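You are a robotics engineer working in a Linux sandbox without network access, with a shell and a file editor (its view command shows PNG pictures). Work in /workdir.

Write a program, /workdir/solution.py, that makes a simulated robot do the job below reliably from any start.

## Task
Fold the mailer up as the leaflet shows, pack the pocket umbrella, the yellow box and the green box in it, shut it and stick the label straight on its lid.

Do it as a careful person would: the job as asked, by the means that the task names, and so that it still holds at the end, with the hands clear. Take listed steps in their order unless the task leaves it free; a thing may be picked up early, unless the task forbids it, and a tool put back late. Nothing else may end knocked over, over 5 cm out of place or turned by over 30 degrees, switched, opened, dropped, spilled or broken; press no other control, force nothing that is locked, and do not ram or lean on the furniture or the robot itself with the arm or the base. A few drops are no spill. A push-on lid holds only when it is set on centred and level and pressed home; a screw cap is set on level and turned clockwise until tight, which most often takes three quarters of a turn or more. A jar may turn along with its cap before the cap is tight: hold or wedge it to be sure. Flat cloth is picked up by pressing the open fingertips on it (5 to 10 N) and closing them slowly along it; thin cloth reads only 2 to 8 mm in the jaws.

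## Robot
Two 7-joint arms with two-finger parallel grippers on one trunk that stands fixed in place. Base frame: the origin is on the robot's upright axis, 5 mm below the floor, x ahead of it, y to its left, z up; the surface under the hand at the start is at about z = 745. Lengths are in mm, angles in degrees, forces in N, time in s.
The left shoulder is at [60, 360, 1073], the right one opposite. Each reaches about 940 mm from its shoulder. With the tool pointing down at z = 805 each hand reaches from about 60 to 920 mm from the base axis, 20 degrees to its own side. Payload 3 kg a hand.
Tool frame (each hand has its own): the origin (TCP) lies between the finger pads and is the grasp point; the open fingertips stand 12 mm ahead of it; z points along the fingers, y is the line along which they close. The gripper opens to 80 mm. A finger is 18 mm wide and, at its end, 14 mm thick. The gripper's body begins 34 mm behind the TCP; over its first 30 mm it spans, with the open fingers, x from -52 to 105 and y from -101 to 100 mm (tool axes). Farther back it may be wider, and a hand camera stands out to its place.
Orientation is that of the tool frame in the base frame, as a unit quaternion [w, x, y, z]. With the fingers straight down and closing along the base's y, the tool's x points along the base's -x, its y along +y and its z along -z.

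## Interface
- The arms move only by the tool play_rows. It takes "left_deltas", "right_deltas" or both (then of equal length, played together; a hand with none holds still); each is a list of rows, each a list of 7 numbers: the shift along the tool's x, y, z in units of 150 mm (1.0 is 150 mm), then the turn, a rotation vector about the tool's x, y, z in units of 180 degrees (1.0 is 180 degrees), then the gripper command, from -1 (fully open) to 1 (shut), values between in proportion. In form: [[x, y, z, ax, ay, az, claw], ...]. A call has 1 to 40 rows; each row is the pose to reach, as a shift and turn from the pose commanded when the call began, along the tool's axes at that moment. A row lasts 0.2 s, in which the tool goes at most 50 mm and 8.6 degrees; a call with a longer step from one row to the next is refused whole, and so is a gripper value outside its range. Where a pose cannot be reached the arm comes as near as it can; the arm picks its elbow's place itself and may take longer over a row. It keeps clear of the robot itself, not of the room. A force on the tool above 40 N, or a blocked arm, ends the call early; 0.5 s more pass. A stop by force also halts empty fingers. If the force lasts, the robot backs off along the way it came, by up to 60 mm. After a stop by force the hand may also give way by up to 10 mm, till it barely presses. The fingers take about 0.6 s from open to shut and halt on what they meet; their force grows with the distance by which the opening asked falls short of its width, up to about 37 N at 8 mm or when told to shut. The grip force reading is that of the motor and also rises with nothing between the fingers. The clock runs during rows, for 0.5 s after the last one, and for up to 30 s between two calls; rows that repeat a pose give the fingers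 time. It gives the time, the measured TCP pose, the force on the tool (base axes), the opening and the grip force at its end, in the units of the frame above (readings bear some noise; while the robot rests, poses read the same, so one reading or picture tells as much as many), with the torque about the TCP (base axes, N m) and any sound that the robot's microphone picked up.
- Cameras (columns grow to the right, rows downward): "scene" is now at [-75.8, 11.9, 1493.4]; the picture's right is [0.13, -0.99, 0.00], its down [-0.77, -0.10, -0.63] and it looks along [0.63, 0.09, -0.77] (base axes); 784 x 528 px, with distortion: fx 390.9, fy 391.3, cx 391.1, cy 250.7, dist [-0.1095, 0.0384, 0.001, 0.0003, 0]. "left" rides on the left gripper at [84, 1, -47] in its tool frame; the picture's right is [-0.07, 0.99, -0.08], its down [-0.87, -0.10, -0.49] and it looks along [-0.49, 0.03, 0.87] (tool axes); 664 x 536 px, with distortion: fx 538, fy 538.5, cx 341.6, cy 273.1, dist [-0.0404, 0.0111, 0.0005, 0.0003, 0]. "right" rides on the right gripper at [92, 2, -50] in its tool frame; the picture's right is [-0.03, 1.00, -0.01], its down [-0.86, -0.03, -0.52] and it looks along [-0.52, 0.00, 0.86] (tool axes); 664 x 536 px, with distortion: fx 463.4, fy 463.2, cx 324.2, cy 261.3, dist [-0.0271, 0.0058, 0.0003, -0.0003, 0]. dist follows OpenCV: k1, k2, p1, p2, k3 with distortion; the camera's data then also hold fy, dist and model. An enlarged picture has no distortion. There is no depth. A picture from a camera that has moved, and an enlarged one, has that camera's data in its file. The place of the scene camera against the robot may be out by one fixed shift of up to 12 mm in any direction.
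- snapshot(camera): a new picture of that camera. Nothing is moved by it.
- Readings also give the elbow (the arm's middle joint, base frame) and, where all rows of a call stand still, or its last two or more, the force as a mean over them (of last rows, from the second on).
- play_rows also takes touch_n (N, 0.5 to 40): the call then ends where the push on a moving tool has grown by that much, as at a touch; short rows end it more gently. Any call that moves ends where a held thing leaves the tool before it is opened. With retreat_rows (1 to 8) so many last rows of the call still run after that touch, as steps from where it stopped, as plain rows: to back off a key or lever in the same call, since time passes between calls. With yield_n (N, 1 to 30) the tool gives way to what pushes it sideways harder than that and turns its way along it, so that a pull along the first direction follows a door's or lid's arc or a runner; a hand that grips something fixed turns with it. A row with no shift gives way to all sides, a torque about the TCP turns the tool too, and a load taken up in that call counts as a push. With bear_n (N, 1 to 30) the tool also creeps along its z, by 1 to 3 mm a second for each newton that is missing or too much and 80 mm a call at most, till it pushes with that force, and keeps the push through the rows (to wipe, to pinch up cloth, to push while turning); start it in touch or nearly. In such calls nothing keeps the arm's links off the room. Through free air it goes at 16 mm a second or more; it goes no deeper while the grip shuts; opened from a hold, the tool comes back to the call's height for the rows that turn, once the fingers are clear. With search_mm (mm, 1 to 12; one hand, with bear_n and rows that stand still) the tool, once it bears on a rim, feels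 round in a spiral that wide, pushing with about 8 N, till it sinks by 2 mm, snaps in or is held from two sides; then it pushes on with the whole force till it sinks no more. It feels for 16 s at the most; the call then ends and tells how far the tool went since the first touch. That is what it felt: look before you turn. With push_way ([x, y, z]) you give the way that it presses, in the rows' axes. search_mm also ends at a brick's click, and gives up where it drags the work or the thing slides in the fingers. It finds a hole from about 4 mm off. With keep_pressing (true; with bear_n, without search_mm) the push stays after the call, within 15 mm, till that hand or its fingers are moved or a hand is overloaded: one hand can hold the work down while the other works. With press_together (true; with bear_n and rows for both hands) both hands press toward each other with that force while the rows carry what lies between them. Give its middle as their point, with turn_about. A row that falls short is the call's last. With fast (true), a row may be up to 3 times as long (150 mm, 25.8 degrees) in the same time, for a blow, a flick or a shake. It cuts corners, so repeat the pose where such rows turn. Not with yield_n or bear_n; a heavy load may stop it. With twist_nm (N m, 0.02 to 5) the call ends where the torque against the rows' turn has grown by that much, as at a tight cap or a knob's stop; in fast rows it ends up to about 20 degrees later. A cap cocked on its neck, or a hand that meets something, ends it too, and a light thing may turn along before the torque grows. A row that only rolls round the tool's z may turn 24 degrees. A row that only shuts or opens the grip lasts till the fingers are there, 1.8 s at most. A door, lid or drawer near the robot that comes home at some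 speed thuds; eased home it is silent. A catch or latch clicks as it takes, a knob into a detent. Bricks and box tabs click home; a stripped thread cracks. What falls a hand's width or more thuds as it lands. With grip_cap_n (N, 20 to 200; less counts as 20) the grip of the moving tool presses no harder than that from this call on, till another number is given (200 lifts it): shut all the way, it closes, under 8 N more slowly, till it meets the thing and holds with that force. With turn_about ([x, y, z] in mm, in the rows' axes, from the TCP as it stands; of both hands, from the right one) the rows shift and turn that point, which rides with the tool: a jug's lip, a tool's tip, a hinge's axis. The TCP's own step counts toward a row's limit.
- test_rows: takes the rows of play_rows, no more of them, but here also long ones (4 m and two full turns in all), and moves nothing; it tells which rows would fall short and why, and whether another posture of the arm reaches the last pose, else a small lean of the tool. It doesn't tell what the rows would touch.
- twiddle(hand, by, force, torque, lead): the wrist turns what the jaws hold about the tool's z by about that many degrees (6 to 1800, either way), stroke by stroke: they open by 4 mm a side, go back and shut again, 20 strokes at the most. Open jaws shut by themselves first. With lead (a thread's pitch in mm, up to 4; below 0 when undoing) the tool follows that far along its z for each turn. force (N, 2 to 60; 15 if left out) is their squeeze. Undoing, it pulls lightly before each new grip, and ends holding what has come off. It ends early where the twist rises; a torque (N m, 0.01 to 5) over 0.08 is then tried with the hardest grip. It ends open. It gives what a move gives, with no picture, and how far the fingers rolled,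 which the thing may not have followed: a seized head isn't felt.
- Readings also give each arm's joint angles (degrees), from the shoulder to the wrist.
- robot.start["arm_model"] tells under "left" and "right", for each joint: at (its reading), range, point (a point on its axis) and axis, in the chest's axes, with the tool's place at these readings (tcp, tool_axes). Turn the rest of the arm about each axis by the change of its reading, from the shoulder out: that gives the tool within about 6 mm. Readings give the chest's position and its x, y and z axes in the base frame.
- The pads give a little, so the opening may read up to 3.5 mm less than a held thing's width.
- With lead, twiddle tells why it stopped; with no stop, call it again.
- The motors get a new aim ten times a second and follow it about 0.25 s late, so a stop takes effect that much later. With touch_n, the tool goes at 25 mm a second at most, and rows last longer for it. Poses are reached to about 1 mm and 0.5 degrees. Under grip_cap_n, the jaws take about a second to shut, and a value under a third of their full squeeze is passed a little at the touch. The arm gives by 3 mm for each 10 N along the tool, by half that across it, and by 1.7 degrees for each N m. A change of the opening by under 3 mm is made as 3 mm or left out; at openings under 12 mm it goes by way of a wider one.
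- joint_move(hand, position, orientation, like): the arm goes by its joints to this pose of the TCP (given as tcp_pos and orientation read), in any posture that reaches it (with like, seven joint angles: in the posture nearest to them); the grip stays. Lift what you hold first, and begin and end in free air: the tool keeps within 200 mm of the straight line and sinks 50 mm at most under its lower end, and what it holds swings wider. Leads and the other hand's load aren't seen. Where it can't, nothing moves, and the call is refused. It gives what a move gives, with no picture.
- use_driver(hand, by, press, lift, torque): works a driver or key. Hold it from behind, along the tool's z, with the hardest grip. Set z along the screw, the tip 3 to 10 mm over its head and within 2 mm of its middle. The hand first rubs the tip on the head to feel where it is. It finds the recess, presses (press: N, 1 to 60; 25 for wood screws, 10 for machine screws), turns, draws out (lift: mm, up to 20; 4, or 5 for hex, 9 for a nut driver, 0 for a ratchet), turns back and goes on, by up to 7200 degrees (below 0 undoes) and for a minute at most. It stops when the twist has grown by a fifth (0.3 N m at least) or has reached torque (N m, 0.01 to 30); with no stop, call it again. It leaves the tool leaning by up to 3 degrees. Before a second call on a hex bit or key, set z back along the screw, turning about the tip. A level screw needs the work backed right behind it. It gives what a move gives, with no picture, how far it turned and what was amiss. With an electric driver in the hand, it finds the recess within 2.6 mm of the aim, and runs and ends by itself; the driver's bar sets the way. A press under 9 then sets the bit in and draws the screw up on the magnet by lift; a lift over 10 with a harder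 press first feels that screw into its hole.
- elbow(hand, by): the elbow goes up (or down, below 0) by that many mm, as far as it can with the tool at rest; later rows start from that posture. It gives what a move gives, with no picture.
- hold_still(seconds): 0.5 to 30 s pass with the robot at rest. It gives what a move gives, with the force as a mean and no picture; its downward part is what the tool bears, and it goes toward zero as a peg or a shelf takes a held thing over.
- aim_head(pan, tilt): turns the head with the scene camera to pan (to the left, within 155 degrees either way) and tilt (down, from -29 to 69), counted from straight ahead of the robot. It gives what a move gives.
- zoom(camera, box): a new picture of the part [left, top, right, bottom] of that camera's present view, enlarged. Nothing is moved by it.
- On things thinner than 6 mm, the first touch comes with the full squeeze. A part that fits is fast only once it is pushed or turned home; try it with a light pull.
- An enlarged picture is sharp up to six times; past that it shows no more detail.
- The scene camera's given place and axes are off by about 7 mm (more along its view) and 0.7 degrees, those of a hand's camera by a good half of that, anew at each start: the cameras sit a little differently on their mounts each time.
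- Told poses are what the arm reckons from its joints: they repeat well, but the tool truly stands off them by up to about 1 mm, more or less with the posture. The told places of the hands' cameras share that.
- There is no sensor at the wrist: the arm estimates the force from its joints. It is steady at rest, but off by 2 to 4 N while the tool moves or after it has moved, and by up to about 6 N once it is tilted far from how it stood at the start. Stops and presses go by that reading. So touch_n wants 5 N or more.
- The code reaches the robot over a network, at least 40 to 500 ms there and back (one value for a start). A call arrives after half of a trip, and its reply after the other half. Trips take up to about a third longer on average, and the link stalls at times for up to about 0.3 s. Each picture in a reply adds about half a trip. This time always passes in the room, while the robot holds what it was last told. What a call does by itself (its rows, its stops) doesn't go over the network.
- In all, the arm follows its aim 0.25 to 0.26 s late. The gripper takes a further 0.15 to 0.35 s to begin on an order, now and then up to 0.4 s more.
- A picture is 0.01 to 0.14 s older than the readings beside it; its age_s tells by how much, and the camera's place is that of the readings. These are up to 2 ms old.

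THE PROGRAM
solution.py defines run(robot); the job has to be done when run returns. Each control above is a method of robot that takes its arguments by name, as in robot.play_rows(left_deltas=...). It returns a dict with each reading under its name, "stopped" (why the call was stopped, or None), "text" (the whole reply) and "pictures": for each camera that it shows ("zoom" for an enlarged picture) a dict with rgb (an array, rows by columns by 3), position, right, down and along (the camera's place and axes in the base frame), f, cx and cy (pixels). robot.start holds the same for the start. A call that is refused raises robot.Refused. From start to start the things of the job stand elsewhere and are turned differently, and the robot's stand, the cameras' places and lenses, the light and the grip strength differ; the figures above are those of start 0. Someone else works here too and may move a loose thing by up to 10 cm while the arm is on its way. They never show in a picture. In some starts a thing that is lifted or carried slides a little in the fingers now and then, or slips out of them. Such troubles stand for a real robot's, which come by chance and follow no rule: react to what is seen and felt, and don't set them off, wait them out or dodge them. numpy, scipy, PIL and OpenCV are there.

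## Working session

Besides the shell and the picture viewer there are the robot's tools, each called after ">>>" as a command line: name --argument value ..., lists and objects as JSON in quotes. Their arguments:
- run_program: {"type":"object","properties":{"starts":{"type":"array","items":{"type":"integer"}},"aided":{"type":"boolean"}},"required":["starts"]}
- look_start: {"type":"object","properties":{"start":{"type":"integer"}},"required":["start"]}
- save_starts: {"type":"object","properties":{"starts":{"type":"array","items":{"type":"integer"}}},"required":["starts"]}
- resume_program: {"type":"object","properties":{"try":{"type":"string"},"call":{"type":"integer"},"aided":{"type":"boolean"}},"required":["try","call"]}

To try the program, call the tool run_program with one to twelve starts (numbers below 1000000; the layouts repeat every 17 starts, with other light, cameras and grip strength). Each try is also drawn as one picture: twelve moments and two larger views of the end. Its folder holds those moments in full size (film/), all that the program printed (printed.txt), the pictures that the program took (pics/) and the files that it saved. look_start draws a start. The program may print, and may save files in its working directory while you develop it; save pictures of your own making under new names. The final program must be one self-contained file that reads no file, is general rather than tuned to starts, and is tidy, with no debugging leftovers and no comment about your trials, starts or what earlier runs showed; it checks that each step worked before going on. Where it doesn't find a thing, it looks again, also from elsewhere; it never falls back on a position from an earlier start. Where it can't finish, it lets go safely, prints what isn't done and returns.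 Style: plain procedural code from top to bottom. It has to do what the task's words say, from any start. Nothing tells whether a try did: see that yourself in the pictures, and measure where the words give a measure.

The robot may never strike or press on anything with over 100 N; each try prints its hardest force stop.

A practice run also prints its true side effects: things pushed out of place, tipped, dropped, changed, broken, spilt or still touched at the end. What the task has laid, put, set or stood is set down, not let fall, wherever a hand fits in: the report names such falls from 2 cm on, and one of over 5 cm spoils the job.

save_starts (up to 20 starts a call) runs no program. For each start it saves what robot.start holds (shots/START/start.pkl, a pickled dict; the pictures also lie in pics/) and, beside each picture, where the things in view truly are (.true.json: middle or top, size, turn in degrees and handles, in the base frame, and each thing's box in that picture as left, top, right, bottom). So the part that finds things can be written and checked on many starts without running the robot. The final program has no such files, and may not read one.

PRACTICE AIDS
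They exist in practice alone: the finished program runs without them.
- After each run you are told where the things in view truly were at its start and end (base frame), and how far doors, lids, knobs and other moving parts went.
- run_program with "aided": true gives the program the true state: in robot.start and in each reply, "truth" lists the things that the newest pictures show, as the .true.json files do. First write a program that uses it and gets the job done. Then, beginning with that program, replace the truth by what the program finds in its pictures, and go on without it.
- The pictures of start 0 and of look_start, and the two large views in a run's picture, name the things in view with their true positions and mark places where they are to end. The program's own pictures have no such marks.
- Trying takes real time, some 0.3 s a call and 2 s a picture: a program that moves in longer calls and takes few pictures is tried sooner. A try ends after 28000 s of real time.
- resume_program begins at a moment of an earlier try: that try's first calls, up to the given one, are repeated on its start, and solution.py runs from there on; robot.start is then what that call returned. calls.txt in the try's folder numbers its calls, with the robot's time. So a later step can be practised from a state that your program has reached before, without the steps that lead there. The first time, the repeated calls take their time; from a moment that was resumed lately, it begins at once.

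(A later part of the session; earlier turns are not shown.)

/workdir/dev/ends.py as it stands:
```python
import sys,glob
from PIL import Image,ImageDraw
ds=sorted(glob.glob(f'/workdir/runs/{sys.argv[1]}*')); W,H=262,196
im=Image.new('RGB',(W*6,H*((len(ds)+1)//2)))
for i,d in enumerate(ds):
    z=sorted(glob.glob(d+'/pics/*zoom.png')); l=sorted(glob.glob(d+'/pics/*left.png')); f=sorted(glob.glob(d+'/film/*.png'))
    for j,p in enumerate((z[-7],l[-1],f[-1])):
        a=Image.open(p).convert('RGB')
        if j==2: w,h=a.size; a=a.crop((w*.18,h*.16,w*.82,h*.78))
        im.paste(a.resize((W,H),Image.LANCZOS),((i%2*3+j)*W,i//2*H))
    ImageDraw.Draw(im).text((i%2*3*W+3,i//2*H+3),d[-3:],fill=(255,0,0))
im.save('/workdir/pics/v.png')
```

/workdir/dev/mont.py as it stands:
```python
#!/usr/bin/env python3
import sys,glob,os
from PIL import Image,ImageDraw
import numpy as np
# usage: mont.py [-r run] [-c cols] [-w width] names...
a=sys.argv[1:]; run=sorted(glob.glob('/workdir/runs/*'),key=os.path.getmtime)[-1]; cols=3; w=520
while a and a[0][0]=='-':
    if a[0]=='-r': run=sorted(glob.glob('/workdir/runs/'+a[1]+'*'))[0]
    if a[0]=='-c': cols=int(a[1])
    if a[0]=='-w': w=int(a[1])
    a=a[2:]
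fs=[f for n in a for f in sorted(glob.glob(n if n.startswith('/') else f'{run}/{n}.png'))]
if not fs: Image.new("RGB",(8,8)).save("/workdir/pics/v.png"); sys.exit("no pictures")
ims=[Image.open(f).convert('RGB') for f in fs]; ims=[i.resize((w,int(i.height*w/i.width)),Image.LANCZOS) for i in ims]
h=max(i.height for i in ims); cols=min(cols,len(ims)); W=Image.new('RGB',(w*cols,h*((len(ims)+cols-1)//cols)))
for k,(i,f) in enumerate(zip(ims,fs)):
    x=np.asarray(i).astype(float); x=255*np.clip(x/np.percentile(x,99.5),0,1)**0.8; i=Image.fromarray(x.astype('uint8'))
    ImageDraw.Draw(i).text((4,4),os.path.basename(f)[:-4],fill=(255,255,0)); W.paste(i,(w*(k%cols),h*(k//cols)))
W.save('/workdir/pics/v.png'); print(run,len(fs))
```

>>> run_program --starts '[268,269,270,271,272,273,274,275,276,277,278,279]'

```text
start 268: the program ran to its end; ended at 901 s after 408 calls; force stops 0; side effects: none; picture: runs/163_start268/film.png
truly, at the start (base frame, mm): mailer middle [637.0, -44.0, 739.0], turned 141.0 degrees; pocket umbrella middle [770.0, 370.0, 750.0], turned 63.0 degrees; mailer inside top [634.0, -47.0, 741.0], turned 141.0 degrees; yellow box middle [581.0, -418.0, 748.0], turned 56.0 degrees; green box middle [634.0, 238.0, 750.0], turned -59.0 degrees; label middle [756.0, -347.0, 813.0], turned -80.0 degrees; mailer left lid wing middle [612.0, -256.0, 739.0], turned to 0.0 degrees (shut 90.0, open 0.0); mailer lid middle [524.0, -184.0, 739.0], turned to -0.0 degrees (shut 90.0, open 0.0); mailer left back ear middle [680.0, -193.0, 739.0], turned to 0.0 degrees (shut 90.0, open 0.0); mailer tuck flap middle [471.0, -250.0, 739.0], turned to -0.0 degrees (shut 90.0, open 0.0); mailer back wall middle [580.0, -115.0, 739.0], turned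 to -0.0 degrees (shut 90.0, open 0.0); label feeder middle [793.0, -340.0, 775.0], turned -80.0 degrees; mailer right front ear middle [594.0, 105.0, 739.0], turned to -0.0 degrees (shut 90.0, open 0.0); mailer right inner wall middle [484.0, 79.0, 739.0], turned to 0.0 degrees (shut 90.0, open 0.0); mailer left outer wall middle [740.0, -127.0, 739.0], turned to 0.0 degrees (shut 90.0, open 0.0); mailer right wall top middle [508.0, 59.0, 739.0], turned to 0.0 degrees (shut 90.0, open 0.0)
truly, at the end (base frame, mm): label middle [576.0, -31.0, 797.0], turned -89.0 degrees
truly, parts that move: mailer left lid wing turns from 90 (shut) to 0 (open) degrees: 0 at the start, -0.6 to 119.6 on the way, 88.9 at the end; mailer lid turns from 90 (shut) to 0 (open) degrees: -0 at the start, -29.5 to 91.5 on the way, 91.5 at the end; mailer left back ear turns from 90 (shut) to 0 (open) degrees: 0 at the start, 0 to 158.3 on the way, 89.5 at the end; mailer tuck flap turns from 90 (shut) to 0 (open) degrees: -0 at the start, -0.5 to 114.8 on the way, 88 at the end; mailer back wall turns from 90 (shut) to 0 (open) degrees: -0 at the start, -0 to 118 on the way, 90.7 at the end; mailer right front ear turns from 90 (shut) to 0 (open) degrees: -0 at the start, -0 to 157 on the way, 89.5 at the end; mailer right inner wall turns from 90 (shut) to 0 (open) degrees: 0 at the start, 0 to 108.6 on the way, 89.9 at the end; mailer left outer wall turns from 90 (shut) to 0 (open) degrees: 0 at the start, 0 to 90.5 on the way, 89.5 at the end
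The mailer is folded, packed, shut and labelled.

start 269: the program ran to its end; ended at 873 s after 426 calls; force stops 0; side effects: none; picture: runs/163_start269/film.png
truly, at the start (base frame, mm): mailer middle [429.0, -67.0, 748.0], turned -90.0 degrees; pocket umbrella middle [711.0, 260.0, 760.0], turned 83.0 degrees; mailer inside top [433.0, -67.0, 750.0], turned -90.0 degrees; yellow box middle [376.0, -401.0, 758.0], turned 104.0 degrees; green box middle [483.0, 343.0, 759.0], turned 50.0 degrees; label middle [503.0, -400.0, 822.0], turned -118.0 degrees; label feeder middle [537.0, -418.0, 784.0], turned -118.0 degrees; mailer right inner wall middle [430.0, -264.0, 748.0], turned to 0.0 degrees (shut 90.0, open 0.0); mailer right wall top middle [430.0, -232.0, 748.0], turned to 0.0 degrees (shut 90.0, open 0.0); mailer right back ear middle [519.0, -194.0, 748.0], turned to 0.0 degrees (shut 90.0, open 0.0); mailer right outer wall middle [430.0, -200.0, 748.0], turned to 0.0 degrees (shut 90.0, open 0.0); mailer right lid wing middle [610.0, -180.0, 748.0], turned to 0.0 degrees (shut 90.0, open 0.0); mailer right front ear middle [340.0, -195.0, 748.0], turned to -0.0 degrees (shut 90.0, open 0.0); mailer left lid wing middle [609.0, 47.0, 748.0], turned to 0.0 degrees (shut 90.0, open 0.0); mailer back wall middle [520.0, -67.0, 748.0], turned to -0.0 degrees (shut 90.0, open 0.0); mailer lid middle [609.0, -66.0, 748.0], turned to -0.0 degrees (shut 90.0, open 0.0)
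truly, at the end (base frame, mm): label middle [510.0, -18.0, 806.0], turned -91.0 degrees; label feeder middle [537.0, -418.0, 784.0], turned -118.0 degrees
truly, parts that move: mailer right inner wall turns from 90 (shut) to 0 (open) degrees: 0 at the start, 0 to 106.8 on the way, 90.2 at the end; mailer right wall top turns from 90 (shut) to 0 (open) degrees: 0 at the start, 0 to 99.3 on the way, 89.1 at the end; mailer right back ear turns from 90 (shut) to 0 (open) degrees: 0 at the start, 0 to 154.1 on the way, 89.5 at the end; mailer right outer wall turns from 90 (shut) to 0 (open) degrees: 0 at the start, 0 to 90.5 on the way, 89.5 at the end; mailer right lid wing turns from 90 (shut) to 0 (open) degrees: 0 at the start, 0 to 120 on the way, 88.9 at the end; mailer right front ear turns from 90 (shut) to 0 (open) degrees: -0 at the start, -0 to 156.9 on the way, 89.5 at the end; mailer left lid wing turns from 90 (shut) to 0 (open) degrees: 0 at the start, -0.6 to 119.4 on the way, 88.9 at the end; mailer back wall turns from 90 (shut) to 0 (open) degrees: -0 at the start, -0 to 118.4 on the way, 90.7 at the end
The mailer is folded, packed, shut and labelled.

start 270: the program ran to its end; ended at 935 s after 434 calls; force stops 0; side effects: none; picture: runs/163_start270/film.png
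truly, at the start (base frame, mm): mailer middle [533.0, 74.0, 734.0], turned -84.0 degrees; pocket umbrella middle [733.0, 348.0, 745.0], turned -75.0 degrees; mailer inside top [537.0, 74.0, 735.0], turned -84.0 degrees; yellow box middle [611.0, -193.0, 744.0], turned 61.0 degrees; green box middle [427.0, 300.0, 745.0], turned 76.0 degrees; label middle [691.0, -352.0, 807.0], turned -93.0 degrees; mailer right inner wall middle [553.0, -122.0, 734.0], turned to 0.0 degrees (shut 90.0, open 0.0); mailer left inner wall middle [512.0, 269.0, 734.0], turned to 0.0 degrees (shut 90.0, open 0.0); mailer right wall top middle [550.0, -90.0, 734.0], turned to 0.0 degrees (shut 90.0, open 0.0); mailer left wall top middle [515.0, 238.0, 734.0], turned to 0.0 degrees (shut 90.0, open 0.0); mailer right outer wall middle [546.0, -58.0, 734.0], turned to 0.0 degrees (shut 90.0, open 0.0); mailer left front ear middle [431.0, 191.0, 734.0], turned to -0.0 degrees (shut 90.0, open 0.0); mailer left outer wall middle [519.0, 206.0, 734.0], turned to 0.0 degrees (shut 90.0, open 0.0); mailer right front ear middle [457.0, -62.0, 734.0], turned to -0.0 degrees (shut 90.0, open 0.0); mailer right back ear middle [635.0, -43.0, 734.0], turned to 0.0 degrees (shut 90.0, open 0.0); mailer left back ear middle [608.0, 210.0, 734.0], turned to 0.0 degrees (shut 90.0, open 0.0)
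truly, at the end (base frame, mm): label middle [518.0, -26.0, 791.0], turned -91.0 degrees
truly, parts that move: mailer right inner wall turns from 90 (shut) to 0 (open) degrees: 0 at the start, 0 to 105.3 on the way, 90.2 at the end; mailer left inner wall turns from 90 (shut) to 0 (open) degrees: 0 at the start, 0 to 108.9 on the way, 90 at the end; mailer right wall top turns from 90 (shut) to 0 (open) degrees: 0 at the start, 0 to 99.3 on the way, 89.1 at the end; mailer left wall top turns from 90 (shut) to 0 (open) degrees: 0 at the start, 0 to 99.4 on the way, 89.3 at the end; mailer right outer wall turns from 90 (shut) to 0 (open) degrees: 0 at the start, 0 to 90.5 on the way, 89.5 at the end; mailer left front ear turns from 90 (shut) to 0 (open) degrees: -0 at the start, -0 to 158.1 on the way, 89.5 at the end; mailer left outer wall turns from 90 (shut) to 0 (open) degrees: 0 at the start, 0 to 90.5 on the way, 89.5 at the end; mailer right front ear turns from 90 (shut) to 0 (open) degrees: -0 at the start, -0 to 157.4 on the way, 89.5 at the end
Trying again: the left arm stopped: stopped in row 15 (left hand): the held thing left the tool; the commanded pose is now the measured one.
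The mailer is folded, packed, shut and labelled.

start 271: the program ran to its end; ended at 876 s after 443 calls; force stops 0; side effects: none; picture: runs/163_start271/film.png
truly, at the start (base frame, mm): mailer middle [478.0, -62.0, 739.0], turned -60.0 degrees; pocket umbrella middle [548.0, 335.0, 750.0], turned 126.0 degrees; mailer inside top [481.0, -60.0, 740.0], turned -60.0 degrees; yellow box middle [476.0, -403.0, 749.0], turned 175.0 degrees; green box middle [513.0, 198.0, 749.0], turned -43.0 degrees; label middle [593.0, -342.0, 812.0], turned -63.0 degrees; label feeder middle [627.0, -325.0, 775.0], turned -63.0 degrees; mailer left lid wing middle [576.0, 127.0, 739.0], turned to 0.0 degrees (shut 90.0, open 0.0); mailer right front ear middle [465.0, -217.0, 739.0], turned to -0.0 degrees (shut 90.0, open 0.0); mailer left back ear middle [490.0, 93.0, 739.0], turned to 0.0 degrees (shut 90.0, open 0.0); mailer right inner wall middle [577.0, -232.0, 739.0], turned to 0.0 degrees (shut 90.0, open 0.0); mailer right wall top middle [561.0, -205.0, 739.0], turned to 0.0 degrees (shut 90.0, open 0.0); mailer right outer wall middle [545.0, -177.0, 739.0], turned to 0.0 degrees (shut 90.0, open 0.0); mailer left inner wall middle [378.0, 107.0, 739.0], turned to 0.0 degrees (shut 90.0, open 0.0); mailer left wall top middle [394.0, 80.0, 739.0], turned to 0.0 degrees (shut 90.0, open 0.0); mailer left outer wall middle [410.0, 52.0, 739.0], turned to 0.0 degrees (shut 90.0, open 0.0)
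truly, at the end (base frame, mm): label middle [528.0, -11.0, 796.0], turned -90.0 degrees; label feeder middle [627.0, -325.0, 775.0], turned -63.0 degrees
truly, parts that move: mailer left lid wing turns from 90 (shut) to 0 (open) degrees: 0 at the start, -0.5 to 119.1 on the way, 88.9 at the end; mailer right front ear turns from 90 (shut) to 0 (open) degrees: -0 at the start, -0 to 159 on the way, 89.5 at the end; mailer left back ear turns from 90 (shut) to 0 (open) degrees: 0 at the start, 0 to 156.8 on the way, 89.5 at the end; mailer right inner wall turns from 90 (shut) to 0 (open) degrees: 0 at the start, 0 to 109.2 on the way, 91.1 at the end; mailer right wall top turns from 90 (shut) to 0 (open) degrees: 0 at the start, 0 to 99.3 on the way, 88.2 at the end; mailer right outer wall turns from 90 (shut) to 0 (open) degrees: 0 at the start, 0 to 90.5 on the way, 89.5 at the end; mailer left inner wall turns from 90 (shut) to 0 (open) degrees: 0 at the start, 0 to 106.9 on the way, 89.3 at the end; mailer left wall top turns from 90 (shut) to 0 (open) degrees: 0 at the start, 0 to 99.5 on the way, 90 at the end
The mailer is folded, packed, shut and labelled.

start 272: the program ran to its end; ended at 790 s after 408 calls; force stops 1, the hardest at 40 N; side effects: none; picture: runs/163_start272/film.png
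truly, at the start (base frame, mm): mailer middle [448.0, 7.0, 746.0], turned -98.0 degrees; pocket umbrella middle [624.0, 365.0, 758.0], turned 28.0 degrees; mailer inside top [452.0, 7.0, 748.0], turned -98.0 degrees; yellow box middle [503.0, -313.0, 757.0], turned -140.0 degrees; green box middle [476.0, 403.0, 757.0], turned 156.0 degrees; label middle [656.0, -280.0, 820.0], turned -130.0 degrees; mailer right inner wall middle [422.0, -188.0, 746.0], turned to 0.0 degrees (shut 90.0, open 0.0); mailer right wall top middle [426.0, -156.0, 746.0], turned to 0.0 degrees (shut 90.0, open 0.0); mailer right back ear middle [520.0, -131.0, 746.0], turned to 0.0 degrees (shut 90.0, open 0.0); mailer right outer wall middle [430.0, -124.0, 746.0], turned to 0.0 degrees (shut 90.0, open 0.0); mailer right lid wing middle [612.0, -129.0, 746.0], turned to 0.0 degrees (shut 90.0, open 0.0); mailer left inner wall middle [474.0, 202.0, 746.0], turned to 0.0 degrees (shut 90.0, open 0.0); mailer right front ear middle [343.0, -107.0, 746.0], turned to -0.0 degrees (shut 90.0, open 0.0); mailer left wall top middle [470.0, 171.0, 746.0], turned to 0.0 degrees (shut 90.0, open 0.0); label feeder middle [685.0, -305.0, 782.0], turned -130.0 degrees; mailer left back ear middle [553.0, 122.0, 746.0], turned to 0.0 degrees (shut 90.0, open 0.0)
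truly, at the end (base frame, mm): label middle [499.0, -2.0, 804.0], turned -89.0 degrees; mailer left wall top middle [495.0, 122.0, 805.0], turned to 89.3 degrees (shut 90.0, open 0.0); label feeder middle [685.0, -305.0, 782.0], turned -131.0 degrees
truly, parts that move: mailer right inner wall turns from 90 (shut) to 0 (open) degrees: 0 at the start, 0 to 110.7 on the way, 90 at the end; mailer right wall top turns from 90 (shut) to 0 (open) degrees: 0 at the start, 0 to 99.1 on the way, 89.3 at the end; mailer right back ear turns from 90 (shut) to 0 (open) degrees: 0 at the start, 0 to 154.1 on the way, 89.5 at the end; mailer right outer wall turns from 90 (shut) to 0 (open) degrees: 0 at the start, 0 to 90.5 on the way, 89.5 at the end; mailer right lid wing turns from 90 (shut) to 0 (open) degrees: 0 at the start, 0 to 120.4 on the way, 88.9 at the end; mailer left inner wall turns from 90 (shut) to 0 (open) degrees: 0 at the start, 0 to 106.4 on the way, 90 at the end; mailer right front ear turns from 90 (shut) to 0 (open) degrees: -0 at the start, -0 to 157 on the way, 89.5 at the end; mailer left wall top turns from 90 (shut) to 0 (open) degrees: 0 at the start, 0 to 99.2 on the way, 89.3 at the end
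The mailer is folded, packed, shut and labelled.

start 273: the program ran to its end; ended at 897 s after 405 calls; force stops 0; side effects: none; picture: runs/163_start273/film.png
truly, at the start (base frame, mm): mailer middle [443.0, -82.0, 743.0], turned -105.0 degrees; pocket umbrella middle [644.0, 210.0, 754.0], turned -65.0 degrees; mailer inside top [447.0, -83.0, 744.0], turned -105.0 degrees; yellow box middle [668.0, 362.0, 752.0], turned -12.0 degrees; green box middle [361.0, -380.0, 753.0], turned -114.0 degrees; label middle [652.0, -321.0, 816.0], turned -101.0 degrees; mailer right back ear middle [496.0, -228.0, 743.0], turned to 0.0 degrees (shut 90.0, open 0.0); mailer right inner wall middle [391.0, -271.0, 743.0], turned to 0.0 degrees (shut 90.0, open 0.0); mailer right wall top middle [400.0, -241.0, 743.0], turned to 0.0 degrees (shut 90.0, open 0.0); mailer right outer wall middle [408.0, -210.0, 743.0], turned to 0.0 degrees (shut 90.0, open 0.0); mailer right lid wing middle [588.0, -239.0, 743.0], turned to 0.0 degrees (shut 90.0, open 0.0); mailer left inner wall middle [495.0, 108.0, 743.0], turned to 0.0 degrees (shut 90.0, open 0.0); label feeder middle [689.0, -328.0, 779.0], turned -101.0 degrees; mailer left wall top middle [487.0, 77.0, 743.0], turned to 0.0 degrees (shut 90.0, open 0.0); mailer right front ear middle [324.0, -181.0, 743.0], turned to -0.0 degrees (shut 90.0, open 0.0); mailer back wall middle [531.0, -106.0, 743.0], turned to -0.0 degrees (shut 90.0, open 0.0)
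truly, at the end (base frame, mm): label middle [521.0, -14.0, 800.0], turned -92.0 degrees; label feeder middle [689.0, -328.0, 779.0], turned -101.0 degrees
truly, parts that move: mailer right back ear turns from 90 (shut) to 0 (open) degrees: 0 at the start, 0 to 155.2 on the way, 89.5 at the end; mailer right inner wall turns from 90 (shut) to 0 (open) degrees: 0 at the start, 0 to 105.7 on the way, 89.8 at the end; mailer right wall top turns from 90 (shut) to 0 (open) degrees: 0 at the start, 0 to 99.3 on the way, 89.5 at the end; mailer right outer wall turns from 90 (shut) to 0 (open) degrees: 0 at the start, 0 to 90.5 on the way, 89.5 at the end; mailer right lid wing turns from 90 (shut) to 0 (open) degrees: 0 at the start, 0 to 120.2 on the way, 88.9 at the end; mailer left inner wall turns from 90 (shut) to 0 (open) degrees: 0 at the start, 0 to 109.4 on the way, 89.2 at the end; mailer left wall top turns from 90 (shut) to 0 (open) degrees: 0 at the start, 0 to 99.5 on the way, 90.1 at the end; mailer right front ear turns from 90 (shut) to 0 (open) degrees: -0 at the start, -0 to 155.9 on the way, 89.5 at the end
The mailer is folded, packed, shut and labelled.

start 274: the program ran to its end; ended at 866 s after 383 calls; force stops 0; side effects: none; picture: runs/163_start274/film.png
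truly, at the start (base frame, mm): mailer middle [541.0, -32.0, 748.0], turned 103.0 degrees; pocket umbrella middle [609.0, 430.0, 760.0], turned -65.0 degrees; mailer inside top [537.0, -33.0, 750.0], turned 103.0 degrees; yellow box middle [541.0, 294.0, 758.0], turned 149.0 degrees; green box middle [438.0, -290.0, 758.0], turned -79.0 degrees; label middle [534.0, -370.0, 822.0], turned -53.0 degrees; label feeder middle [564.0, -347.0, 784.0], turned -53.0 degrees; mailer right inner wall middle [497.0, 159.0, 748.0], turned to 0.0 degrees (shut 90.0, open 0.0); mailer right wall top middle [504.0, 128.0, 748.0], turned to 0.0 degrees (shut 90.0, open 0.0); mailer left back ear middle [483.0, -176.0, 748.0], turned to 0.0 degrees (shut 90.0, open 0.0); mailer left inner wall middle [586.0, -224.0, 748.0], turned to 0.0 degrees (shut 90.0, open 0.0); mailer left wall top middle [579.0, -193.0, 748.0], turned to 0.0 degrees (shut 90.0, open 0.0); mailer right outer wall middle [511.0, 97.0, 748.0], turned to 0.0 degrees (shut 90.0, open 0.0); mailer left outer wall middle [571.0, -161.0, 748.0], turned to 0.0 degrees (shut 90.0, open 0.0); mailer right front ear middle [599.0, 112.0, 748.0], turned to -0.0 degrees (shut 90.0, open 0.0); mailer left lid wing middle [391.0, -184.0, 748.0], turned to 0.0 degrees (shut 90.0, open 0.0)
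truly, at the end (base frame, mm): mailer middle [512.0, -42.0, 748.0], turned -91.0 degrees; yellow box middle [481.0, -102.0, 761.0], turned -85.0 degrees; label middle [534.0, -370.0, 822.0], turned -53.0 degrees; label feeder middle [564.0, -347.0, 784.0], turned -53.0 degrees; mailer right wall top middle [510.0, -142.0, 807.0], turned to 89.7 degrees (shut 90.0, open 0.0); mailer right front ear middle [476.0, -141.0, 777.0], turned to 89.5 degrees (shut 90.0, open 0.0); mailer right outer wall middle [510.0, -145.0, 778.0], turned to 89.6 degrees (shut 90.0, open 0.0); mailer right lid wing middle [511.0, -135.0, 783.0], turned to 87.8 degrees (shut 90.0, open 0.0)
truly, parts that move: mailer right inner wall turns from 90 (shut) to 0 (open) degrees: 0 at the start, 0 to 108 on the way, 90.6 at the end; mailer right wall top turns from 90 (shut) to 0 (open) degrees: 0 at the start, 0 to 99.1 on the way, 89.7 at the end; mailer left back ear turns from 90 (shut) to 0 (open) degrees: 0 at the start, 0 to 157.1 on the way, 89.5 at the end; mailer left inner wall turns from 90 (shut) to 0 (open) degrees: 0 at the start, 0 to 105.5 on the way, 89.9 at the end; mailer left wall top turns from 90 (shut) to 0 (open) degrees: 0 at the start, 0 to 99.2 on the way, 89.4 at the end; mailer right outer wall turns from 90 (shut) to 0 (open) degrees: 0 at the start, 0 to 90.5 on the way, 89.6 at the end; mailer left outer wall turns from 90 (shut) to 0 (open) degrees: 0 at the start, 0 to 90.5 on the way, 89.5 at the end; mailer right front ear turns from 90 (shut) to 0 (open) degrees: -0 at the start, -0 to 160.3 on the way, 89.5 at the end
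Stopped: the mailer does not look as it should. Not done: shut the lid, lay the label on the lid, press the label on.

start 275: the program ran to its end; ended at 827 s after 410 calls; force stops 0; side effects: none; picture: runs/163_start275/film.png
truly, at the start (base frame, mm): mailer middle [485.0, 46.0, 743.0], turned -107.0 degrees; pocket umbrella middle [605.0, 329.0, 754.0], turned -161.0 degrees; mailer inside top [489.0, 45.0, 744.0], turned -107.0 degrees; yellow box middle [603.0, 430.0, 753.0], turned -132.0 degrees; green box middle [474.0, -385.0, 754.0], turned 108.0 degrees; label middle [623.0, -274.0, 816.0], turned -108.0 degrees; mailer left inner wall middle [542.0, 234.0, 743.0], turned to 0.0 degrees (shut 90.0, open 0.0); mailer left wall top middle [533.0, 204.0, 743.0], turned to 0.0 degrees (shut 90.0, open 0.0); mailer left outer wall middle [523.0, 173.0, 743.0], turned to 0.0 degrees (shut 90.0, open 0.0); mailer left back ear middle [607.0, 142.0, 743.0], turned to 0.0 degrees (shut 90.0, open 0.0); mailer left front ear middle [436.0, 193.0, 743.0], turned to -0.0 degrees (shut 90.0, open 0.0); label feeder middle [660.0, -286.0, 779.0], turned -108.0 degrees; mailer left lid wing middle [691.0, 103.0, 743.0], turned to 0.0 degrees (shut 90.0, open 0.0); mailer right lid wing middle [626.0, -115.0, 743.0], turned to 0.0 degrees (shut 90.0, open 0.0); mailer back wall middle [572.0, 20.0, 743.0], turned to -0.0 degrees (shut 90.0, open 0.0); mailer right back ear middle [534.0, -102.0, 743.0], turned to 0.0 degrees (shut 90.0, open 0.0)
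truly, at the end (base frame, mm): label middle [522.0, 26.0, 800.0], turned -91.0 degrees; mailer left wall top middle [525.0, 153.0, 801.0], turned to 89.9 degrees (shut 90.0, open 0.0); label feeder middle [660.0, -286.0, 779.0], turned -108.0 degrees; mailer left outer wall middle [525.0, 156.0, 772.0], turned to 89.5 degrees (shut 90.0, open 0.0)
truly, parts that move: mailer left inner wall turns from 90 (shut) to 0 (open) degrees: 0 at the start, 0 to 108 on the way, 89.4 at the end; mailer left wall top turns from 90 (shut) to 0 (open) degrees: 0 at the start, 0 to 99.2 on the way, 89.9 at the end; mailer left outer wall turns from 90 (shut) to 0 (open) degrees: 0 at the start, -0.1 to 90.5 on the way, 89.5 at the end; mailer left back ear turns from 90 (shut) to 0 (open) degrees: 0 at the start, 0 to 155.8 on the way, 89.5 at the end; mailer left front ear turns from 90 (shut) to 0 (open) degrees: -0 at the start, -0 to 161.1 on the way, 89.5 at the end; mailer left lid wing turns from 90 (shut) to 0 (open) degrees: 0 at the start, -0.6 to 120.2 on the way, 88.9 at the end; mailer right lid wing turns from 90 (shut) to 0 (open) degrees: 0 at the start, 0 to 119.7 on the way, 88.9 at the end; mailer back wall turns from 90 (shut) to 0 (open) degrees: -0 at the start, -0 to 91.3 on the way, 90.7 at the end
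The mailer is folded, packed, shut and labelled.

start 276: the program ran to its end; ended at 901 s after 411 calls; force stops 0; side effects: none; picture: runs/163_start276/film.png
truly, at the start (base frame, mm): mailer middle [504.0, 141.0, 744.0], turned -97.0 degrees; pocket umbrella middle [662.0, 352.0, 755.0], turned -125.0 degrees; mailer inside top [508.0, 140.0, 745.0], turned -97.0 degrees; yellow box middle [433.0, -137.0, 753.0], turned 158.0 degrees; green box middle [441.0, 425.0, 754.0], turned -64.0 degrees; label middle [566.0, -255.0, 817.0], turned -107.0 degrees; mailer right inner wall middle [481.0, -55.0, 744.0], turned to 0.0 degrees (shut 90.0, open 0.0); mailer right wall top middle [485.0, -23.0, 744.0], turned to 0.0 degrees (shut 90.0, open 0.0); mailer right outer wall middle [489.0, 9.0, 744.0], turned to 0.0 degrees (shut 90.0, open 0.0); mailer right back ear middle [578.0, 4.0, 744.0], turned to 0.0 degrees (shut 90.0, open 0.0); mailer left front ear middle [431.0, 278.0, 744.0], turned to -0.0 degrees (shut 90.0, open 0.0); mailer left wall top middle [524.0, 304.0, 744.0], turned to 0.0 degrees (shut 90.0, open 0.0); mailer left inner wall middle [527.0, 336.0, 744.0], turned to 0.0 degrees (shut 90.0, open 0.0); mailer left outer wall middle [520.0, 272.0, 744.0], turned to -0.0 degrees (shut 90.0, open 0.0); label feeder middle [602.0, -266.0, 780.0], turned -107.0 degrees; mailer right front ear middle [401.0, 25.0, 744.0], turned to -0.0 degrees (shut 90.0, open 0.0)
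truly, at the end (base frame, mm): label middle [515.0, 52.0, 801.0], turned -90.0 degrees; mailer left wall top middle [518.0, 175.0, 802.0], turned to 89.9 degrees (shut 90.0, open 0.0); label feeder middle [602.0, -266.0, 780.0], turned -107.0 degrees; mailer left outer wall middle [518.0, 179.0, 773.0], turned to 89.5 degrees (shut 90.0, open 0.0); mailer left inner wall middle [518.0, 172.0, 773.0], turned to 89.4 degrees (shut 90.0, open 0.0)
truly, parts that move: mailer right inner wall turns from 90 (shut) to 0 (open) degrees: 0 at the start, 0 to 107 on the way, 90.5 at the end; mailer right wall top turns from 90 (shut) to 0 (open) degrees: 0 at the start, 0 to 99.3 on the way, 88.8 at the end; mailer right outer wall turns from 90 (shut) to 0 (open) degrees: 0 at the start, 0 to 90.5 on the way, 89.5 at the end; mailer right back ear turns from 90 (shut) to 0 (open) degrees: 0 at the start, 0 to 154.9 on the way, 89.5 at the end; mailer left front ear turns from 90 (shut) to 0 (open) degrees: -0 at the start, -0 to 158.9 on the way, 89.5 at the end; mailer left wall top turns from 90 (shut) to 0 (open) degrees: 0 at the start, 0 to 99.5 on the way, 89.9 at the end; mailer left inner wall turns from 90 (shut) to 0 (open) degrees: 0 at the start, 0 to 107.4 on the way, 89.4 at the end; mailer left outer wall turns from 90 (shut) to 0 (open) degrees: -0 at the start, -0 to 90.5 on the way, 89.5 at the end
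The mailer is folded, packed, shut and labelled.

start 277: the program ran to its end; ended at 889 s after 438 calls; force stops 0; side effects: none; picture: runs/163_start277/film.png
truly, at the start (base frame, mm): mailer middle [593.0, 94.0, 734.0], turned 141.0 degrees; pocket umbrella middle [637.0, 312.0, 746.0], turned -77.0 degrees; mailer inside top [590.0, 91.0, 736.0], turned 141.0 degrees; yellow box middle [490.0, 294.0, 744.0], turned -143.0 degrees; green box middle [586.0, -468.0, 746.0], turned -23.0 degrees; label middle [758.0, -387.0, 808.0], turned -117.0 degrees; mailer left lid wing middle [567.0, -118.0, 734.0], turned to 0.0 degrees (shut 90.0, open 0.0); mailer left back ear middle [636.0, -55.0, 734.0], turned to 0.0 degrees (shut 90.0, open 0.0); mailer right front ear middle [550.0, 243.0, 734.0], turned to -0.0 degrees (shut 90.0, open 0.0); mailer tuck flap middle [426.0, -112.0, 734.0], turned to -0.0 degrees (shut 90.0, open 0.0); mailer lid middle [480.0, -46.0, 734.0], turned to -0.0 degrees (shut 90.0, open 0.0); mailer front wall middle [649.0, 164.0, 734.0], turned to 0.0 degrees (shut 90.0, open 0.0); mailer right outer wall middle [490.0, 177.0, 734.0], turned to 0.0 degrees (shut 90.0, open 0.0); mailer right wall top middle [464.0, 197.0, 734.0], turned to 0.0 degrees (shut 90.0, open 0.0); mailer right inner wall middle [440.0, 217.0, 734.0], turned to 0.0 degrees (shut 90.0, open 0.0); mailer back wall middle [536.0, 23.0, 734.0], turned to -0.0 degrees (shut 90.0, open 0.0)
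truly, at the end (base frame, mm): label middle [518.0, -28.0, 792.0], turned -88.0 degrees
truly, parts that move: mailer left lid wing turns from 90 (shut) to 0 (open) degrees: 0 at the start, -0.2 to 120.3 on the way, 88.9 at the end; mailer left back ear turns from 90 (shut) to 0 (open) degrees: 0 at the start, 0 to 157 on the way, 89.5 at the end; mailer right front ear turns from 90 (shut) to 0 (open) degrees: -0 at the start, -0 to 157.3 on the way, 89.5 at the end; mailer tuck flap turns from 90 (shut) to 0 (open) degrees: -0 at the start, -1 to 113.3 on the way, 88 at the end; mailer lid turns from 90 (shut) to 0 (open) degrees: -0 at the start, -63.8 to 91.5 on the way, 91.5 at the end; mailer front wall turns from 90 (shut) to 0 (open) degrees: 0 at the start, 0 to 89.4 on the way, 89.4 at the end; mailer right outer wall turns from 90 (shut) to 0 (open) degrees: 0 at the start, -1 to 90.5 on the way, 89.5 at the end; mailer right wall top turns from 90 (shut) to 0 (open) degrees: 0 at the start, 0 to 99.2 on the way, 90 at the end
The mailer is folded, packed, shut and labelled.

start 278: the program ran to its end; ended at 896 s after 439 calls; force stops 0; side effects: none; picture: runs/163_start278/film.png
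truly, at the start (base frame, mm): mailer middle [528.0, -36.0, 751.0], turned -25.0 degrees; pocket umbrella middle [555.0, 336.0, 763.0], turned 100.0 degrees; mailer inside top [530.0, -33.0, 753.0], turned -25.0 degrees; yellow box middle [526.0, -251.0, 761.0], turned -72.0 degrees; green box middle [449.0, 327.0, 761.0], turned -53.0 degrees; label middle [624.0, -331.0, 825.0], turned -70.0 degrees; label feeder middle [660.0, -318.0, 787.0], turned -70.0 degrees; mailer right front ear middle [605.0, -171.0, 751.0], turned to -0.0 degrees (shut 90.0, open 0.0); mailer right wall top middle [677.0, -107.0, 751.0], turned to 0.0 degrees (shut 90.0, open 0.0); mailer right outer wall middle [648.0, -93.0, 751.0], turned to 0.0 degrees (shut 90.0, open 0.0); mailer right inner wall middle [706.0, -120.0, 751.0], turned to 0.0 degrees (shut 90.0, open 0.0); mailer front wall middle [490.0, -118.0, 751.0], turned to 0.0 degrees (shut 90.0, open 0.0); mailer tuck flap middle [641.0, 203.0, 751.0], turned to -0.0 degrees (shut 90.0, open 0.0); mailer lid middle [605.0, 126.0, 751.0], turned to -0.0 degrees (shut 90.0, open 0.0); mailer left lid wing middle [503.0, 176.0, 751.0], turned to 0.0 degrees (shut 90.0, open 0.0); mailer right back ear middle [681.0, -10.0, 751.0], turned to 0.0 degrees (shut 90.0, open 0.0)
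truly, at the end (base frame, mm): label middle [518.0, -9.0, 809.0], turned -90.0 degrees; label feeder middle [660.0, -318.0, 787.0], turned -70.0 degrees; mailer left wall top middle [514.0, 113.0, 809.0], turned to 90.2 degrees (shut 90.0, open 0.0)
truly, parts that move: mailer right front ear turns from 90 (shut) to 0 (open) degrees: -0 at the start, -0 to 157.7 on the way, 89.5 at the end; mailer right wall top turns from 90 (shut) to 0 (open) degrees: 0 at the start, 0 to 99.3 on the way, 89.2 at the end; mailer right outer wall turns from 90 (shut) to 0 (open) degrees: 0 at the start, 0 to 90.5 on the way, 89.5 at the end; mailer right inner wall turns from 90 (shut) to 0 (open) degrees: 0 at the start, 0 to 107.1 on the way, 90.1 at the end; mailer front wall turns from 90 (shut) to 0 (open) degrees: 0 at the start, 0 to 89.4 on the way, 89.4 at the end; mailer tuck flap turns from 90 (shut) to 0 (open) degrees: -0 at the start, -0.8 to 113.7 on the way, 88 at the end; mailer lid turns from 90 (shut) to 0 (open) degrees: -0 at the start, -61.3 to 91.5 on the way, 91.5 at the end; mailer left lid wing turns from 90 (shut) to 0 (open) degrees: 0 at the start, -0.2 to 119 on the way, 88.9 at the end
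The mailer is folded, packed, shut and labelled.

start 279: the program ran to its end; ended at 947 s after 440 calls; force stops 0; side effects: none; picture: runs/163_start279/film.png
truly, at the start (base frame, mm): mailer middle [499.0, 30.0, 747.0], turned 42.0 degrees; pocket umbrella middle [570.0, 427.0, 759.0], turned -38.0 degrees; mailer inside top [496.0, 33.0, 749.0], turned 42.0 degrees; yellow box middle [635.0, 287.0, 757.0], turned -5.0 degrees; green box middle [442.0, -216.0, 758.0], turned 119.0 degrees; label middle [605.0, -327.0, 821.0], turned -119.0 degrees; mailer right back ear middle [534.0, 181.0, 747.0], turned to 0.0 degrees (shut 90.0, open 0.0); mailer right lid wing middle [462.0, 240.0, 747.0], turned to 0.0 degrees (shut 90.0, open 0.0); mailer right inner wall middle [645.0, 161.0, 747.0], turned to 0.0 degrees (shut 90.0, open 0.0); label feeder middle [638.0, -346.0, 783.0], turned -119.0 degrees; mailer right wall top middle [622.0, 140.0, 747.0], turned to 0.0 degrees (shut 90.0, open 0.0); mailer right outer wall middle [598.0, 118.0, 747.0], turned to 0.0 degrees (shut 90.0, open 0.0); mailer left front ear middle [464.0, -121.0, 747.0], turned to -0.0 degrees (shut 90.0, open 0.0); mailer back wall middle [438.0, 97.0, 747.0], turned to -0.0 degrees (shut 90.0, open 0.0); mailer lid middle [379.0, 163.0, 747.0], turned to -0.0 degrees (shut 90.0, open 0.0); mailer right front ear middle [653.0, 49.0, 747.0], turned to -0.0 degrees (shut 90.0, open 0.0)
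truly, at the end (base frame, mm): label middle [520.0, -21.0, 805.0], turned -90.0 degrees; label feeder middle [638.0, -346.0, 783.0], turned -119.0 degrees
truly, parts that move: mailer right back ear turns from 90 (shut) to 0 (open) degrees: 0 at the start, 0 to 155.8 on the way, 89.5 at the end; mailer right lid wing turns from 90 (shut) to 0 (open) degrees: 0 at the start, 0 to 120.9 on the way, 88.9 at the end; mailer right inner wall turns from 90 (shut) to 0 (open) degrees: 0 at the start, 0 to 106.2 on the way, 89.6 at the end; mailer right wall top turns from 90 (shut) to 0 (open) degrees: 0 at the start, 0 to 99.2 on the way, 89.7 at the end; mailer right outer wall turns from 90 (shut) to 0 (open) degrees: 0 at the start, 0 to 90.5 on the way, 89.5 at the end; mailer left front ear turns from 90 (shut) to 0 (open) degrees: -0 at the start, -0 to 157.2 on the way, 89.5 at the end; mailer back wall turns from 90 (shut) to 0 (open) degrees: -0 at the start, -0 to 91.3 on the way, 90.7 at the end; mailer lid turns from 90 (shut) to 0 (open) degrees: -0 at the start, -63.1 to 91.5 on the way, 91.5 at the end
The mailer is folded, packed, shut and labelled.
```

```bash
cd /workdir; cp solution.py dev/bak/final163.py; cp -r src dev/bak/src163; python3 dev/ends.py 163; cp pics/v.png pics/ends163.png; d=/workdir/runs/163_start274; ls $d/pics/*zoom.png | tail -6; tail -4 $d/calls.txt; python3 dev/mont.py -c 3 -w 480 $(ls $d/pics/*zoom.png | tail -6)
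```

```text
/workdir/runs/163_start274/pics/344_zoom.png
/workdir/runs/163_start274/pics/358_zoom.png
/workdir/runs/163_start274/pics/360_zoom.png
/workdir/runs/163_start274/pics/394_zoom.png
/workdir/runs/163_start274/pics/405_zoom.png
/workdir/runs/163_start274/pics/424_zoom.png
380 861.2 s play_rows
381 863.2 s play_rows
382 864.4 s joint_move
383 865.6 s joint_move
/workdir/runs/163_start279 6
```

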